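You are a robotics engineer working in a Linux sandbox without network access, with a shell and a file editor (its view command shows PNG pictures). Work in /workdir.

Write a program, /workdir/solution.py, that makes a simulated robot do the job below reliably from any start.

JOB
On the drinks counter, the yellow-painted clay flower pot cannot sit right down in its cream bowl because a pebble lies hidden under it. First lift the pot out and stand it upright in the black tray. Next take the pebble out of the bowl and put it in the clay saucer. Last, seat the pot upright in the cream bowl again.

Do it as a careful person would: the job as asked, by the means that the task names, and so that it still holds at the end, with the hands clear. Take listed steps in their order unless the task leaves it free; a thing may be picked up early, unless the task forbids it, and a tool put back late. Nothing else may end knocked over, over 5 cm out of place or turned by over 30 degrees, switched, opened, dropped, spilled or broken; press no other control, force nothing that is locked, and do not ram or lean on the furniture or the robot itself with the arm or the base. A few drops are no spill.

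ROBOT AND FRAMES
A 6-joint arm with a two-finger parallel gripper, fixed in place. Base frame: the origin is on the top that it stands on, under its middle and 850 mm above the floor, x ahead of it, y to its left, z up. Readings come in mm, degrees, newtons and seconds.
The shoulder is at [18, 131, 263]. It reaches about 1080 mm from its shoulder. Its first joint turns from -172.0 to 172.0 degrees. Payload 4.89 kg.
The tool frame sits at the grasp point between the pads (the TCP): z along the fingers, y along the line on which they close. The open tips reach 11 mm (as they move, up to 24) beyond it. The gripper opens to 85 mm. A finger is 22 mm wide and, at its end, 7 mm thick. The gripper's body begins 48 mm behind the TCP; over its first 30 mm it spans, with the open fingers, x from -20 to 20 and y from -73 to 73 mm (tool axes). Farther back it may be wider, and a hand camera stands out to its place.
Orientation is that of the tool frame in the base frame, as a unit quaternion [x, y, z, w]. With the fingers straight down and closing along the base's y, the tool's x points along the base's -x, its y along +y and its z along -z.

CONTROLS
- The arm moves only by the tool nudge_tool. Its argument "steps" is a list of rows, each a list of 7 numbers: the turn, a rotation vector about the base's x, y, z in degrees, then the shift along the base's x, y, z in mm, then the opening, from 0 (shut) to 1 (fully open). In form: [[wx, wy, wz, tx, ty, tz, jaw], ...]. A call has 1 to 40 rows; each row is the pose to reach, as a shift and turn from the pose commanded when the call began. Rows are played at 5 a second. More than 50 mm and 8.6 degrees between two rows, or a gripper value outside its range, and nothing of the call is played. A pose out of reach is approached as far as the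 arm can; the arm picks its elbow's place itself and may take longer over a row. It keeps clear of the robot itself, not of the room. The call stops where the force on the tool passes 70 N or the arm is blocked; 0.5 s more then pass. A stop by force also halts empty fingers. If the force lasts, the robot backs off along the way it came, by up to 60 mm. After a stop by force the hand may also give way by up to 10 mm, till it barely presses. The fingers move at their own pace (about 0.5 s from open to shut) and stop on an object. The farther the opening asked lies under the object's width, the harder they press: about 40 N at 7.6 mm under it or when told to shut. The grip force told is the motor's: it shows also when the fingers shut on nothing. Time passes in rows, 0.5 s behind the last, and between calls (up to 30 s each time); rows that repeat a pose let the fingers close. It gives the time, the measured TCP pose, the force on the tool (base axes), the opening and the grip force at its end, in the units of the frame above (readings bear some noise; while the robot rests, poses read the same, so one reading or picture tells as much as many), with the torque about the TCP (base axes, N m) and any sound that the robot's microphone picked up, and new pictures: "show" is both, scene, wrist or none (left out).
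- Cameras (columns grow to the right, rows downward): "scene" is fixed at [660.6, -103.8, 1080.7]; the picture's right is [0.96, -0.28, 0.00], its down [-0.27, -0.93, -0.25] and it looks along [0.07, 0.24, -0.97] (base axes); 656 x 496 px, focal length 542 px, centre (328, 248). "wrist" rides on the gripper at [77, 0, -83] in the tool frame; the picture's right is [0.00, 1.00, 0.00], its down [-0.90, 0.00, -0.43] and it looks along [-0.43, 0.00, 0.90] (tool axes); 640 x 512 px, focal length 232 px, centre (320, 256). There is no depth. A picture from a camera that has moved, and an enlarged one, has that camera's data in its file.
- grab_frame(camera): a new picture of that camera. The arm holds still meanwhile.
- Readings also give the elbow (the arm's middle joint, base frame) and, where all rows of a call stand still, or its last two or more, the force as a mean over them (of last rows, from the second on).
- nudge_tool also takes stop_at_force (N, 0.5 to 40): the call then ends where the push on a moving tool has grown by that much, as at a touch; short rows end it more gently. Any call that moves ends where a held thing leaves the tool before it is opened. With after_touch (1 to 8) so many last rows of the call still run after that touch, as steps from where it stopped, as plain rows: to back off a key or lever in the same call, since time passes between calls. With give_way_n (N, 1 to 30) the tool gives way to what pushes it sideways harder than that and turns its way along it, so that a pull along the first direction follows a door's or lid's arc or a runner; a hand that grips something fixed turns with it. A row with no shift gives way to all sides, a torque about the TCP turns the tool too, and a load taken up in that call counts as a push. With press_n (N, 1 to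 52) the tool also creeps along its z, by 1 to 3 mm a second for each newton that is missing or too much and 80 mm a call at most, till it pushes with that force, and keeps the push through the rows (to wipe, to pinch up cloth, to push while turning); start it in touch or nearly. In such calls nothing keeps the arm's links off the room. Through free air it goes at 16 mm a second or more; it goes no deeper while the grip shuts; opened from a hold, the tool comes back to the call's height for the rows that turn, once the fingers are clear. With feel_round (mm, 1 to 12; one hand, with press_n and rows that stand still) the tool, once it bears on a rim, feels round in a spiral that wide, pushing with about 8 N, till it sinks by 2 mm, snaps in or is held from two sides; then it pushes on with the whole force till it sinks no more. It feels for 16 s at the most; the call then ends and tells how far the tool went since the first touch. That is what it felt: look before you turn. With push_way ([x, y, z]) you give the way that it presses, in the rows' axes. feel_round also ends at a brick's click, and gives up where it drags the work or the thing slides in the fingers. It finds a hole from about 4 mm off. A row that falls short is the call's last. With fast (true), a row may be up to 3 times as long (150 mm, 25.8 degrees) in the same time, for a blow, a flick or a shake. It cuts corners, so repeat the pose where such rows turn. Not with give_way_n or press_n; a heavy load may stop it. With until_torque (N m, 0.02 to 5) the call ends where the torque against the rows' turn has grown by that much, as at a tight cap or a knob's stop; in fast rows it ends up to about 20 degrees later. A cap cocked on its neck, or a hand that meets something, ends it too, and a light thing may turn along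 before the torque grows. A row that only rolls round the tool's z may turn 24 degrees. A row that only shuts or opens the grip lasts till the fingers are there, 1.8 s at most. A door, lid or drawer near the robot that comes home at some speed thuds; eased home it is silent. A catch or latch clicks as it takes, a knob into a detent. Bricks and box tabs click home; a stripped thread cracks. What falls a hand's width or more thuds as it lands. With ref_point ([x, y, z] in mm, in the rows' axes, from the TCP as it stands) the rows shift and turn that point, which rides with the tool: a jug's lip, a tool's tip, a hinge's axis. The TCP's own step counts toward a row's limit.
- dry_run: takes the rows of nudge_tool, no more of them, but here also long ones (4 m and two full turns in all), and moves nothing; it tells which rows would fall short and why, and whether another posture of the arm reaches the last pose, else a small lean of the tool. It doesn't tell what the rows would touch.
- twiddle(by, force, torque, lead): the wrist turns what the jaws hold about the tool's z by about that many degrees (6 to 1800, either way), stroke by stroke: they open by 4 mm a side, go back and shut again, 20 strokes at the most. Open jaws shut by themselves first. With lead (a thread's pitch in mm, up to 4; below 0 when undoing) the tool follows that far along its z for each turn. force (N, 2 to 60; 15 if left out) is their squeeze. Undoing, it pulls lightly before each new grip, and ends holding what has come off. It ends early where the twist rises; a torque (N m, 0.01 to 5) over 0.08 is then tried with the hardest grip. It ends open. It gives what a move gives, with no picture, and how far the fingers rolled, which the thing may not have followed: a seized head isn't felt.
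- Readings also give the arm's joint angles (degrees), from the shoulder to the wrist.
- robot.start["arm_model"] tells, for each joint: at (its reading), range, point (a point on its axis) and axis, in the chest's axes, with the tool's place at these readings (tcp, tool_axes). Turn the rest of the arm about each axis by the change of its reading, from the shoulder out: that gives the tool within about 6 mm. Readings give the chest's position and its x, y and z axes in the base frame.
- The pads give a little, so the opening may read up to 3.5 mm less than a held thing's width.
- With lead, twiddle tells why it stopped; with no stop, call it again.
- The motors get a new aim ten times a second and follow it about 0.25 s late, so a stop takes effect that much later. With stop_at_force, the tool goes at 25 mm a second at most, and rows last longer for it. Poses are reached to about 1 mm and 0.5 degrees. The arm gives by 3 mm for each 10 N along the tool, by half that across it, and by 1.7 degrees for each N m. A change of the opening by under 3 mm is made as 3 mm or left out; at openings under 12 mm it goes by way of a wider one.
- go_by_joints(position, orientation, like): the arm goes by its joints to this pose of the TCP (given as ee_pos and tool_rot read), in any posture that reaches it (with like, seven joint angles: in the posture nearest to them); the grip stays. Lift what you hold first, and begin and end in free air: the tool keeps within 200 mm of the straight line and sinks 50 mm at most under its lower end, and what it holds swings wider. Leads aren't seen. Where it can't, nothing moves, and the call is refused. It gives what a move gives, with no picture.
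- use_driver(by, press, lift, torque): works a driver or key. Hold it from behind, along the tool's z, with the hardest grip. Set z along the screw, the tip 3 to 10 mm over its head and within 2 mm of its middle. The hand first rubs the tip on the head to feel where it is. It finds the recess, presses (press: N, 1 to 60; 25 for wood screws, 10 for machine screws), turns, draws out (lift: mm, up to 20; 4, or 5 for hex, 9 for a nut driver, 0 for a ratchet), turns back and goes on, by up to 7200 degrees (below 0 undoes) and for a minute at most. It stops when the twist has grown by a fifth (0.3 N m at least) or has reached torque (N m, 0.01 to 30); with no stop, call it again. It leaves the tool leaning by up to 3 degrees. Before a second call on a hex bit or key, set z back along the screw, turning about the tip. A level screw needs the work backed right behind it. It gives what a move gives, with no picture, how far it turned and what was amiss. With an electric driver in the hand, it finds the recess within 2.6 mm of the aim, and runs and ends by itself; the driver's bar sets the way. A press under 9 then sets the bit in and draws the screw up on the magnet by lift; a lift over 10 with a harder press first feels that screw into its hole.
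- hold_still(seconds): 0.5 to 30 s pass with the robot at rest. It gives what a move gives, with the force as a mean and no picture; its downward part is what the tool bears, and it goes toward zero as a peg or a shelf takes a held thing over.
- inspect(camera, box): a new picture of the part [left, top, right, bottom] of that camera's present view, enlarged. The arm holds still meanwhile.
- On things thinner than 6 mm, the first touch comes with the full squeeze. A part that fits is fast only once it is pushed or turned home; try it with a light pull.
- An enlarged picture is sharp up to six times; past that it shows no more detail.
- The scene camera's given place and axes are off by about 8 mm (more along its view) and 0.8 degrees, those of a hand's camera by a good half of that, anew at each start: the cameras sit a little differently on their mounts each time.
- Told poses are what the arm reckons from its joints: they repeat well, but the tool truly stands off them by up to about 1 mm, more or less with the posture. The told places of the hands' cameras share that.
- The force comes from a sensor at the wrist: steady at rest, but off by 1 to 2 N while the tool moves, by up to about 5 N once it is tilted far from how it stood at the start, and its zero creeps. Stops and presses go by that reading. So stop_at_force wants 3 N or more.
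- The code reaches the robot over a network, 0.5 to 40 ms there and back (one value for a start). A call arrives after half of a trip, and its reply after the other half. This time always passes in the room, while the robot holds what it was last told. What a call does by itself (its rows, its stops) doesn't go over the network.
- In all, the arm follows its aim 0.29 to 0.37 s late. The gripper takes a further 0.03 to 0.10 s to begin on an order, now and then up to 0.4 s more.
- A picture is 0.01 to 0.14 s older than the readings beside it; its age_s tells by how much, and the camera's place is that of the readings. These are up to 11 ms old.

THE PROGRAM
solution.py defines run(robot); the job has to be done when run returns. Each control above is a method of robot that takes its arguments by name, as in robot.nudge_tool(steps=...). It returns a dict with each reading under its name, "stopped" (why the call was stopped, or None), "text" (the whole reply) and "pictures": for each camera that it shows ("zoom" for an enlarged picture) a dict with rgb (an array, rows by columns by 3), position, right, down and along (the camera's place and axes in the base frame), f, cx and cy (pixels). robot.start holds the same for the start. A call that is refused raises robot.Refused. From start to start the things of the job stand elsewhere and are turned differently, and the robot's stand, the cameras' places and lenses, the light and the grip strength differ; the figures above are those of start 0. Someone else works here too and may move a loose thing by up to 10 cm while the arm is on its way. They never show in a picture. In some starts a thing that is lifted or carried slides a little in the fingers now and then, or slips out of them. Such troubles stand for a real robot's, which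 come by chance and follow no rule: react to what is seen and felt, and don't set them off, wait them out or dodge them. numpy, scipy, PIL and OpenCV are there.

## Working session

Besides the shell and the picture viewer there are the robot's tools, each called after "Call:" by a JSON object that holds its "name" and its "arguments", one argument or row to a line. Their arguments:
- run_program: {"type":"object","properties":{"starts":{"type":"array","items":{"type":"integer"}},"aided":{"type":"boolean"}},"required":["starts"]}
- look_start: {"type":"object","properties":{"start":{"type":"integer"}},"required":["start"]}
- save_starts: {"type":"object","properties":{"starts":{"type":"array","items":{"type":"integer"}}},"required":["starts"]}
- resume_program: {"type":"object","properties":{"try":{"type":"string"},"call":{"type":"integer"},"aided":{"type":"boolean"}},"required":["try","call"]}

Start 0 reads:
clock: 0.0
ee_pos: [405.1, 251.3, 315.2]
tool_rot: [0.0, 1.0, 0.001, 0.0]
contact_force: [0.0, 0.0, 0.0]
moment: [0.0, 0.0, 0.0]
finger_gap: 85.2
gripper_force: 0.1
joint angles: [17.7, -9.0, 0.0, 117.7, 108.7, 90.0, 17.7]
elbow: [-4.8, -14.0, 683.1]
chest position: [0.2, 0.1, 263.1]
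chest axes: [[1.0, 0.0, 0.0], [0.0, 1.0, 0.0], [0.0, 0.0, 1.0]]
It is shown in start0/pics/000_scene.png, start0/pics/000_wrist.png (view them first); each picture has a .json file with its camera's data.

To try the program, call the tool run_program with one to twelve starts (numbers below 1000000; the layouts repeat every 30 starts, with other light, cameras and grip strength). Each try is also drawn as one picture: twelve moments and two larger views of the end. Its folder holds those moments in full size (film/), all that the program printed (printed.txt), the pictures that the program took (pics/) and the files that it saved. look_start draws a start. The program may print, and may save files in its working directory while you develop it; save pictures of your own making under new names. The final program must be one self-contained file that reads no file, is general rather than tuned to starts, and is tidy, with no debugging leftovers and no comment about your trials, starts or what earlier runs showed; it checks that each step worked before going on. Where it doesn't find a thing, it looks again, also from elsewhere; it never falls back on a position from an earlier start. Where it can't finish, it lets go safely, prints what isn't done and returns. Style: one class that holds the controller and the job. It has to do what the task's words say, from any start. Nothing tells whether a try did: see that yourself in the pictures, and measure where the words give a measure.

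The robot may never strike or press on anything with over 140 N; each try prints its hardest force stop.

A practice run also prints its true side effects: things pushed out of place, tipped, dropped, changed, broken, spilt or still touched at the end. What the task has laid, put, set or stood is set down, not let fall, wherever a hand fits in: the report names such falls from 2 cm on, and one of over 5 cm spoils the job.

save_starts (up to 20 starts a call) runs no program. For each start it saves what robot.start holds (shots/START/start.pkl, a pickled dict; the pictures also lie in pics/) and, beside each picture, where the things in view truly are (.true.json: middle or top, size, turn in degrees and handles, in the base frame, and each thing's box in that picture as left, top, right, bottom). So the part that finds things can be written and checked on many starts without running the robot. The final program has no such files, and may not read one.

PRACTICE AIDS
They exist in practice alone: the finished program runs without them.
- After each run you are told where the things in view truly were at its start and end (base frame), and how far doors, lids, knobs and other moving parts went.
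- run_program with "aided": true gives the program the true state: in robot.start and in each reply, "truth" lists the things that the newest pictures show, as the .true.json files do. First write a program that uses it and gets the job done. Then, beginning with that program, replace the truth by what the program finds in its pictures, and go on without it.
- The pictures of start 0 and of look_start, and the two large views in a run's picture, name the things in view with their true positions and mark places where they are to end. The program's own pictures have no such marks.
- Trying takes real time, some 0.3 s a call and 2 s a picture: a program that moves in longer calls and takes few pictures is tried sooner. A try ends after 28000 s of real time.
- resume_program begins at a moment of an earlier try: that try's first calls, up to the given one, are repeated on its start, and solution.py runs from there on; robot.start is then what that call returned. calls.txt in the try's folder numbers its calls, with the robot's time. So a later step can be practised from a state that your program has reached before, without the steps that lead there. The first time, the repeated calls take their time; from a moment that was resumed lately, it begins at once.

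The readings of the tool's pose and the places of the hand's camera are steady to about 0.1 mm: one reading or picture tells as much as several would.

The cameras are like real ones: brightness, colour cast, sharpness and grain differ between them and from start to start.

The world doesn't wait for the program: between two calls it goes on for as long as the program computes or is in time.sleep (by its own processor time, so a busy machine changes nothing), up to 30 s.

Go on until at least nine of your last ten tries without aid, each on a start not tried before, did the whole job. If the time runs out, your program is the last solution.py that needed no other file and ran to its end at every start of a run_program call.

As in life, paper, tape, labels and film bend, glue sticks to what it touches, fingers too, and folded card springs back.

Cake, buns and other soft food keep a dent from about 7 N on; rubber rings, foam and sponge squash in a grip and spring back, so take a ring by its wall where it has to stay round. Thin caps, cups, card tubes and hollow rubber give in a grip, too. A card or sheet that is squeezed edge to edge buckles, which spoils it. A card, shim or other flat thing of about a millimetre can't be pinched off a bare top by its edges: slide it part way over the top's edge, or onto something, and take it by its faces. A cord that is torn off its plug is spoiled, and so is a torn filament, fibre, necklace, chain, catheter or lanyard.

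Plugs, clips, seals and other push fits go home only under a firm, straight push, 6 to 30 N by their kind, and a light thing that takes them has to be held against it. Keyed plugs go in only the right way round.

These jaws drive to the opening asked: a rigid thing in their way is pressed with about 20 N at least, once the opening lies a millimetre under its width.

```bash
cd /workdir; ls -laR . | head -50; cat start0/pics/*.json; nproc; free -g; python3 -c "import cv2, scipy, numpy; print(cv2.__version__, scipy.__version__, numpy.__version__)"; python3 --version; pip list 2>/dev/null
```

```text
.:
total 16
drwxr-xr-x  4 agent agent 4096 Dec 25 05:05 .
drwxr-xr-x 22 root  root  4096 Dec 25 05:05 ..
drwxr-xr-x  2 agent agent 4096 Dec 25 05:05 pics
drwxr-xr-x  3 agent agent 4096 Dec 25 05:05 start0

./pics:
total 8
drwxr-xr-x 2 agent agent 4096 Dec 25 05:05 .
drwxr-xr-x 4 agent agent 4096 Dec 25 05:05 ..

./start0:
total 12
drwxr-xr-x 3 agent agent 4096 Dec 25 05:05 .
drwxr-xr-x 4 agent agent 4096 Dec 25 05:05 ..
drwxr-xr-x 2 agent agent 4096 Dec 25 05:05 pics

./start0/pics:
total 1004
drwxr-xr-x 2 agent agent   4096 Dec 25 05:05 .
drwxr-xr-x 3 agent agent   4096 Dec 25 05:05 ..
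-rw-r--r-- 1 agent agent    196 Jan  1  1970 000_scene.json
-rw-r--r-- 1 agent agent 544659 Jan  1  1970 000_scene.png
-rw-r--r-- 1 agent agent    188 Jan  1  1970 000_wrist.json
-rw-r--r-- 1 agent agent 464753 Jan  1  1970 000_wrist.png
{"position": [660.6, -103.8, 1080.7], "right": [0.9611, -0.2763, 0.0], "down": [-0.2678, -0.9315, -0.2463], "along": [0.0681, 0.2367, -0.9692], "f": 541.8, "cx": 328.0, "cy": 248.0, "age_s": 0.08}{"position": [327.5, 251.2, 397.6], "right": [-0.0017, 1.0, 0.0008], "down": [0.9028, 0.0011, 0.43], "along": [0.43, 0.0015, -0.9028], "f": 231.5, "cx": 320.0, "cy": 256.0, "age_s": 0.028}2
               total        used        free      shared  buff/cache   available
Mem:               3           0           3           0           0           3
Swap:              0           0           0
4.12.0 1.16.1 2.3.5
Python 3.13.15
```

View /workdir/start0/pics/000_scene.png

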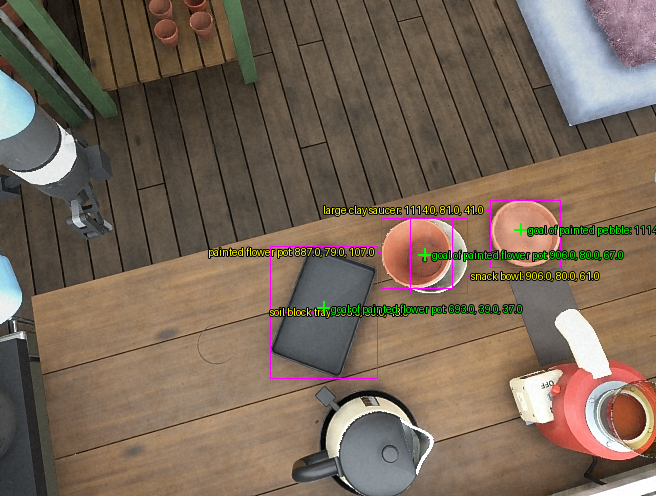

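View /workdir/start0/pics/000_wrist.png

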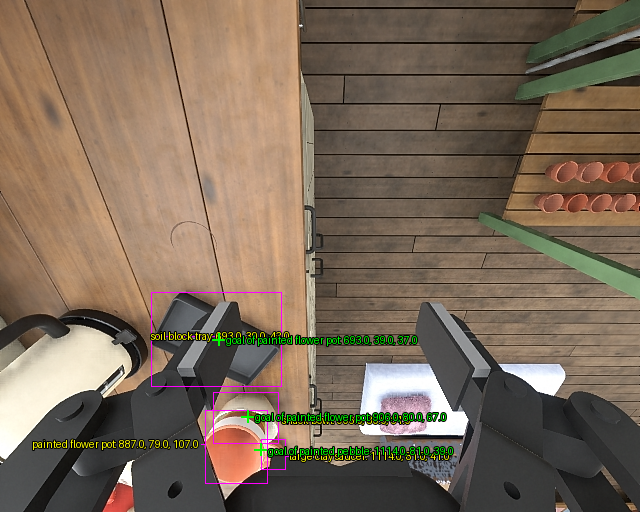

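Call:
{"name": "save_starts", "arguments": {
  "starts": [0,1,2,3,4,5,6,7,8,9,10,11,12,13,14,15,16,17,18,19]
}}

```text
shots/0: start.pkl, pics/000_scene.true.json, pics/000_wrist.true.json
shots/1: start.pkl, pics/000_scene.true.json, pics/000_wrist.true.json
shots/2: start.pkl, pics/000_scene.true.json, pics/000_wrist.true.json
shots/3: start.pkl, pics/000_scene.true.json, pics/000_wrist.true.json
shots/4: start.pkl, pics/000_scene.true.json, pics/000_wrist.true.json
shots/5: start.pkl, pics/000_scene.true.json, pics/000_wrist.true.json
shots/6: start.pkl, pics/000_scene.true.json, pics/000_wrist.true.json
shots/7: start.pkl, pics/000_scene.true.json, pics/000_wrist.true.json
shots/8: start.pkl, pics/000_scene.true.json, pics/000_wrist.true.json
shots/9: start.pkl, pics/000_scene.true.json, pics/000_wrist.true.json
shots/10: start.pkl, pics/000_scene.true.json, pics/000_wrist.true.json
shots/11: start.pkl, pics/000_scene.true.json, pics/000_wrist.true.json
shots/12: start.pkl, pics/000_scene.true.json, pics/000_wrist.true.json
shots/13: start.pkl, pics/000_scene.true.json, pics/000_wrist.true.json
shots/14: start.pkl, pics/000_scene.true.json, pics/000_wrist.true.json
shots/15: start.pkl, pics/000_scene.true.json, pics/000_wrist.true.json
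shots/16: start.pkl, pics/000_scene.true.json, pics/000_wrist.true.json
shots/17: start.pkl, pics/000_scene.true.json, pics/000_wrist.true.json
shots/18: start.pkl, pics/000_scene.true.json, pics/000_wrist.true.json
shots/19: start.pkl, pics/000_scene.true.json, pics/000_wrist.true.json
```

```bash
cd /workdir; ls -R shots/0; cat shots/0/pics/000_scene.true.json; echo; cat shots/0/pics/000_wrist.true.json; python3 -c "
import pickle
d=pickle.load(open('shots/0/start.pkl','rb'))
for k,v in d.items():
    if k=='pictures':
        for c,p in v.items(): print(c,{a:(b if a!='rgb' else (b.shape,b.dtype)) for a,b in p.items()})
    else: print(k,':',v)
"
```

```text
shots/0:
pics
start.pkl

shots/0/pics:
000_scene.json
000_scene.png
000_scene.true.json
000_wrist.json
000_wrist.png
000_wrist.true.json
{"time_s": 0.0, "things": [{"name": "painted flower pot", "centre": [887.0, 79.0, 107.0], "size": [121.0, 121.0, 107.0], "yaw": -89.0, "tilt": 20, "foot_top_z": [35.0, 178.0], "box": [381, 218, 452, 288]}, {"name": "soil block tray", "centre": [693.0, 39.0, 43.0], "size": [220.0, 140.0, 25.0], "yaw": 55.0, "tilt": 0, "foot_top_z": [30.0, 55.0], "box": [270, 246, 377, 378]}, {"name": "large clay saucer", "centre": [1114.0, 81.0, 41.0], "size": [136.0, 129.0, 23.0], "yaw": 10.0, "tilt": 0, "foot_top_z": [30.0, 53.0], "box": [490, 200, 560, 267]}, {"name": "snack bowl", "centre": [906.0, 80.0, 61.0], "size": [144.0, 140.0, 61.0], "yaw": -90.0, "tilt": 0, "foot_top_z": [30.0, 91.0], "box": [410, 218, 467, 293]}]}
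{"time_s": 0.0, "things": [{"name": "painted flower pot", "centre": [887.0, 79.0, 107.0], "size": [121.0, 121.0, 107.0], "yaw": -89.0, "tilt": 20, "foot_top_z": [35.0, 178.0], "box": [205, 410, 267, 483]}, {"name": "soil block tray", "centre": [693.0, 39.0, 43.0], "size": [220.0, 140.0, 25.0], "yaw": 55.0, "tilt": 0, "foot_top_z": [30.0, 55.0], "box": [151, 292, 281, 386]}, {"name": "large clay saucer", "centre": [1114.0, 81.0, 41.0], "size": [136.0, 129.0, 23.0], "yaw": 10.0, "tilt": 0, "foot_top_z": [30.0, 53.0], "box": [261, 439, 285, 469]}, {"name": "snack bowl", "centre": [906.0, 80.0, 61.0], "size": [144.0, 140.0, 61.0], "yaw": -90.0, "tilt": 0, "foot_top_z": [30.0, 91.0], "box": [213, 392, 278, 443]}]}stopped : None
text : clock: 0.0
ee_pos: [405.1, 251.3, 315.2]
tool_rot: [0.0, 1.0, 0.001, 0.0]
contact_force: [0.0, 0.0, 0.0]
moment: [0.0, 0.0, 0.0]
finger_gap: 85.2
gripper_force: 0.1
joint angles: [17.7, -9.0, 0.0, 117.7, 108.7, 90.0, 17.7]
elbow: [-4.8, -14.0, 683.1]
chest position: [0.2, 0.1, 263.1]
chest axes: [[1.0, 0.0, 0.0], [0.0, 1.0, 0.0], [0.0, 0.0, 1.0]]
clock : 0.0
ee_pos : [405.1, 251.3, 315.2]
tool_rot : [0.0, 1.0, 0.001, 0.0]
contact_force : [0.0, 0.0, 0.0]
moment : [0.0, 0.0, 0.0]
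finger_gap : 85.2
gripper_force : 0.1
joint angles : [17.7, -9.0, 0.0, 117.7, 108.7, 90.0, 17.7]
elbow : [-4.8, -14.0, 683.1]
chest position : [0.2, 0.1, 263.1]
chest axes : [[1.0, 0.0, 0.0], [0.0, 1.0, 0.0], [0.0, 0.0, 1.0]]
scene {'position': array([ 660.6, -103.8, 1080.7]), 'right': array([ 0.9611, -0.2763,  0.    ]), 'down': array([-0.2678, -0.9315, -0.2463]), 'along': array([ 0.0681,  0.2367, -0.9692]), 'f': 541.8, 'cx': 328.0, 'cy': 248.0, 'age_s': 0.08, 'rgb': ((496, 656, 3), dtype('uint8'))}
wrist {'position': array([327.5, 251.2, 397.6]), 'right': array([-1.7e-03,  1.0e+00,  8.0e-04]), 'down': array([0.9028, 0.0011, 0.43  ]), 'along': array([ 0.43  ,  0.0015, -0.9028]), 'f': 231.5, 'cx': 320.0, 'cy': 256.0, 'age_s': 0.028, 'rgb': ((512, 640, 3), dtype('uint8'))}
arm_model : {'at': [17.74, -8.98, 0.0, 117.65, 108.72, 89.95, 17.74], 'range': [[-170.0, 170.0], [-95.0, 112.0], [0.0, 0.0], [2.0, 164.0], [-66.0, 273.0], [-170.0, 170.0], [-175.0, 175.0]], 'point': [[60.0, 0.0, 0.0], [18.0, 131.4, 0.0], [18.0, 131.4, 0.0], [-5.3, -13.6, 419.8], [348.4, 99.6, 294.3], [309.7, 220.6, 294.3], [405.0, 251.1, 194.4]], 'axis': [[0.0, 0.0, 1.0], [-0.3047, 0.9525, 0.0], [0.0, 0.0, 0.0], [-0.3047, 0.9525, 0.0], [0.3047, -0.9525, 0.0], [-0.9525, -0.3047, -0.0008], [0.0005, 0.001, -1.0]], 'slides': [False, False, False, False, False, False, False], 'tcp': [405.0, 251.3, 52.4], 'tool_axes': [[-1.0, -0.0001, -0.0005], [-0.0001, 1.0, 0.001], [0.0005, 0.001, -1.0]]}
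```

Call:
{"name": "save_starts", "arguments": {
  "starts": [20,21,22,23,24,25,26,27,28,29,30,31,32,33,34,35,36,37,38,39]
}}

```text
shots/20: start.pkl, pics/000_scene.true.json, pics/000_wrist.true.json
shots/21: start.pkl, pics/000_scene.true.json, pics/000_wrist.true.json
shots/22: start.pkl, pics/000_scene.true.json, pics/000_wrist.true.json
shots/23: start.pkl, pics/000_scene.true.json, pics/000_wrist.true.json
shots/24: start.pkl, pics/000_scene.true.json, pics/000_wrist.true.json
shots/25: start.pkl, pics/000_scene.true.json, pics/000_wrist.true.json
shots/26: start.pkl, pics/000_scene.true.json, pics/000_wrist.true.json
shots/27: start.pkl, pics/000_scene.true.json, pics/000_wrist.true.json
shots/28: start.pkl, pics/000_scene.true.json, pics/000_wrist.true.json
shots/29: start.pkl, pics/000_scene.true.json, pics/000_wrist.true.json
shots/30: start.pkl, pics/000_scene.true.json, pics/000_wrist.true.json
shots/31: start.pkl, pics/000_scene.true.json, pics/000_wrist.true.json
shots/32: start.pkl, pics/000_scene.true.json, pics/000_wrist.true.json
shots/33: start.pkl, pics/000_scene.true.json, pics/000_wrist.true.json
shots/34: start.pkl, pics/000_scene.true.json, pics/000_wrist.true.json
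shots/35: start.pkl, pics/000_scene.true.json, pics/000_wrist.true.json
shots/36: start.pkl, pics/000_scene.true.json, pics/000_wrist.true.json
shots/37: start.pkl, pics/000_scene.true.json, pics/000_wrist.true.json
shots/38: start.pkl, pics/000_scene.true.json, pics/000_wrist.true.json
shots/39: start.pkl, pics/000_scene.true.json, pics/000_wrist.true.json
```

```bash
cd /workdir; cat > summ.py <<'E'
import pickle,json,sys,numpy as np
for s in range(40):
    d=pickle.load(open(f'shots/{s}/start.pkl','rb'))
    t=json.load(open(f'shots/{s}/pics/000_scene.true.json'))
    p=d['pictures']['scene']
    print(s,d['ee_pos'],d['tool_rot'],d['chest position'],'cam',p['position'],p['along'],p['f'],p['rgb'].shape, d['pictures']['wrist']['f'])
    for th in t['things']:
        print('    ',th['name'],th['centre'],th['size'],th['yaw'],th['tilt'],th['foot_top_z'],th['box'])
E
python3 summ.py
```

```text
0 [405.1, 251.3, 315.2] [0.0, 1.0, 0.001, 0.0] [0.2, 0.1, 263.1] cam [ 660.6 -103.8 1080.7] [ 0.0681  0.2367 -0.9692] 541.8 (496, 656, 3) 231.5
     painted flower pot [887.0, 79.0, 107.0] [121.0, 121.0, 107.0] -89.0 20 [35.0, 178.0] [381, 218, 452, 288]
     soil block tray [693.0, 39.0, 43.0] [220.0, 140.0, 25.0] 55.0 0 [30.0, 55.0] [270, 246, 377, 378]
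     large clay saucer [1114.0, 81.0, 41.0] [136.0, 129.0, 23.0] 10.0 0 [30.0, 53.0] [490, 200, 560, 267]
     snack bowl [906.0, 80.0, 61.0] [144.0, 140.0, 61.0] -90.0 0 [30.0, 91.0] [410, 218, 467, 293]
1 [545.1, -327.4, 350.1] [0.0, 1.0, 0.0, 0.0] [0.1, 0.0, 262.8] cam [ 430.1   33.2 1069.4] [ 0.2691 -0.159  -0.9499] 391.6 (496, 656, 3) 231.5
     painted flower pot [831.0, 129.0, 107.0] [121.0, 121.0, 107.0] -89.0 20 [35.0, 178.0] [183, 229, 236, 279]
     soil block tray [579.0, 133.0, 43.0] [220.0, 140.0, 25.0] -35.0 0 [30.0, 55.0] [226, 299, 292, 392]
     large clay saucer [1084.0, 121.0, 41.0] [136.0, 129.0, 23.0] -88.0 0 [30.0, 53.0] [159, 166, 207, 209]
     snack bowl [850.0, 130.0, 61.0] [144.0, 140.0, 61.0] -90.0 0 [30.0, 91.0] [183, 225, 238, 263]Traceback (most recent call last):
  File "/workdir/summ.py", line 8, in <module>
    print('    ',th['name'],th['centre'],th['size'],th['yaw'],th['tilt'],th['foot_top_z'],th['box'])
                                         ~~^^^^^^^^
KeyError: 'size'
```

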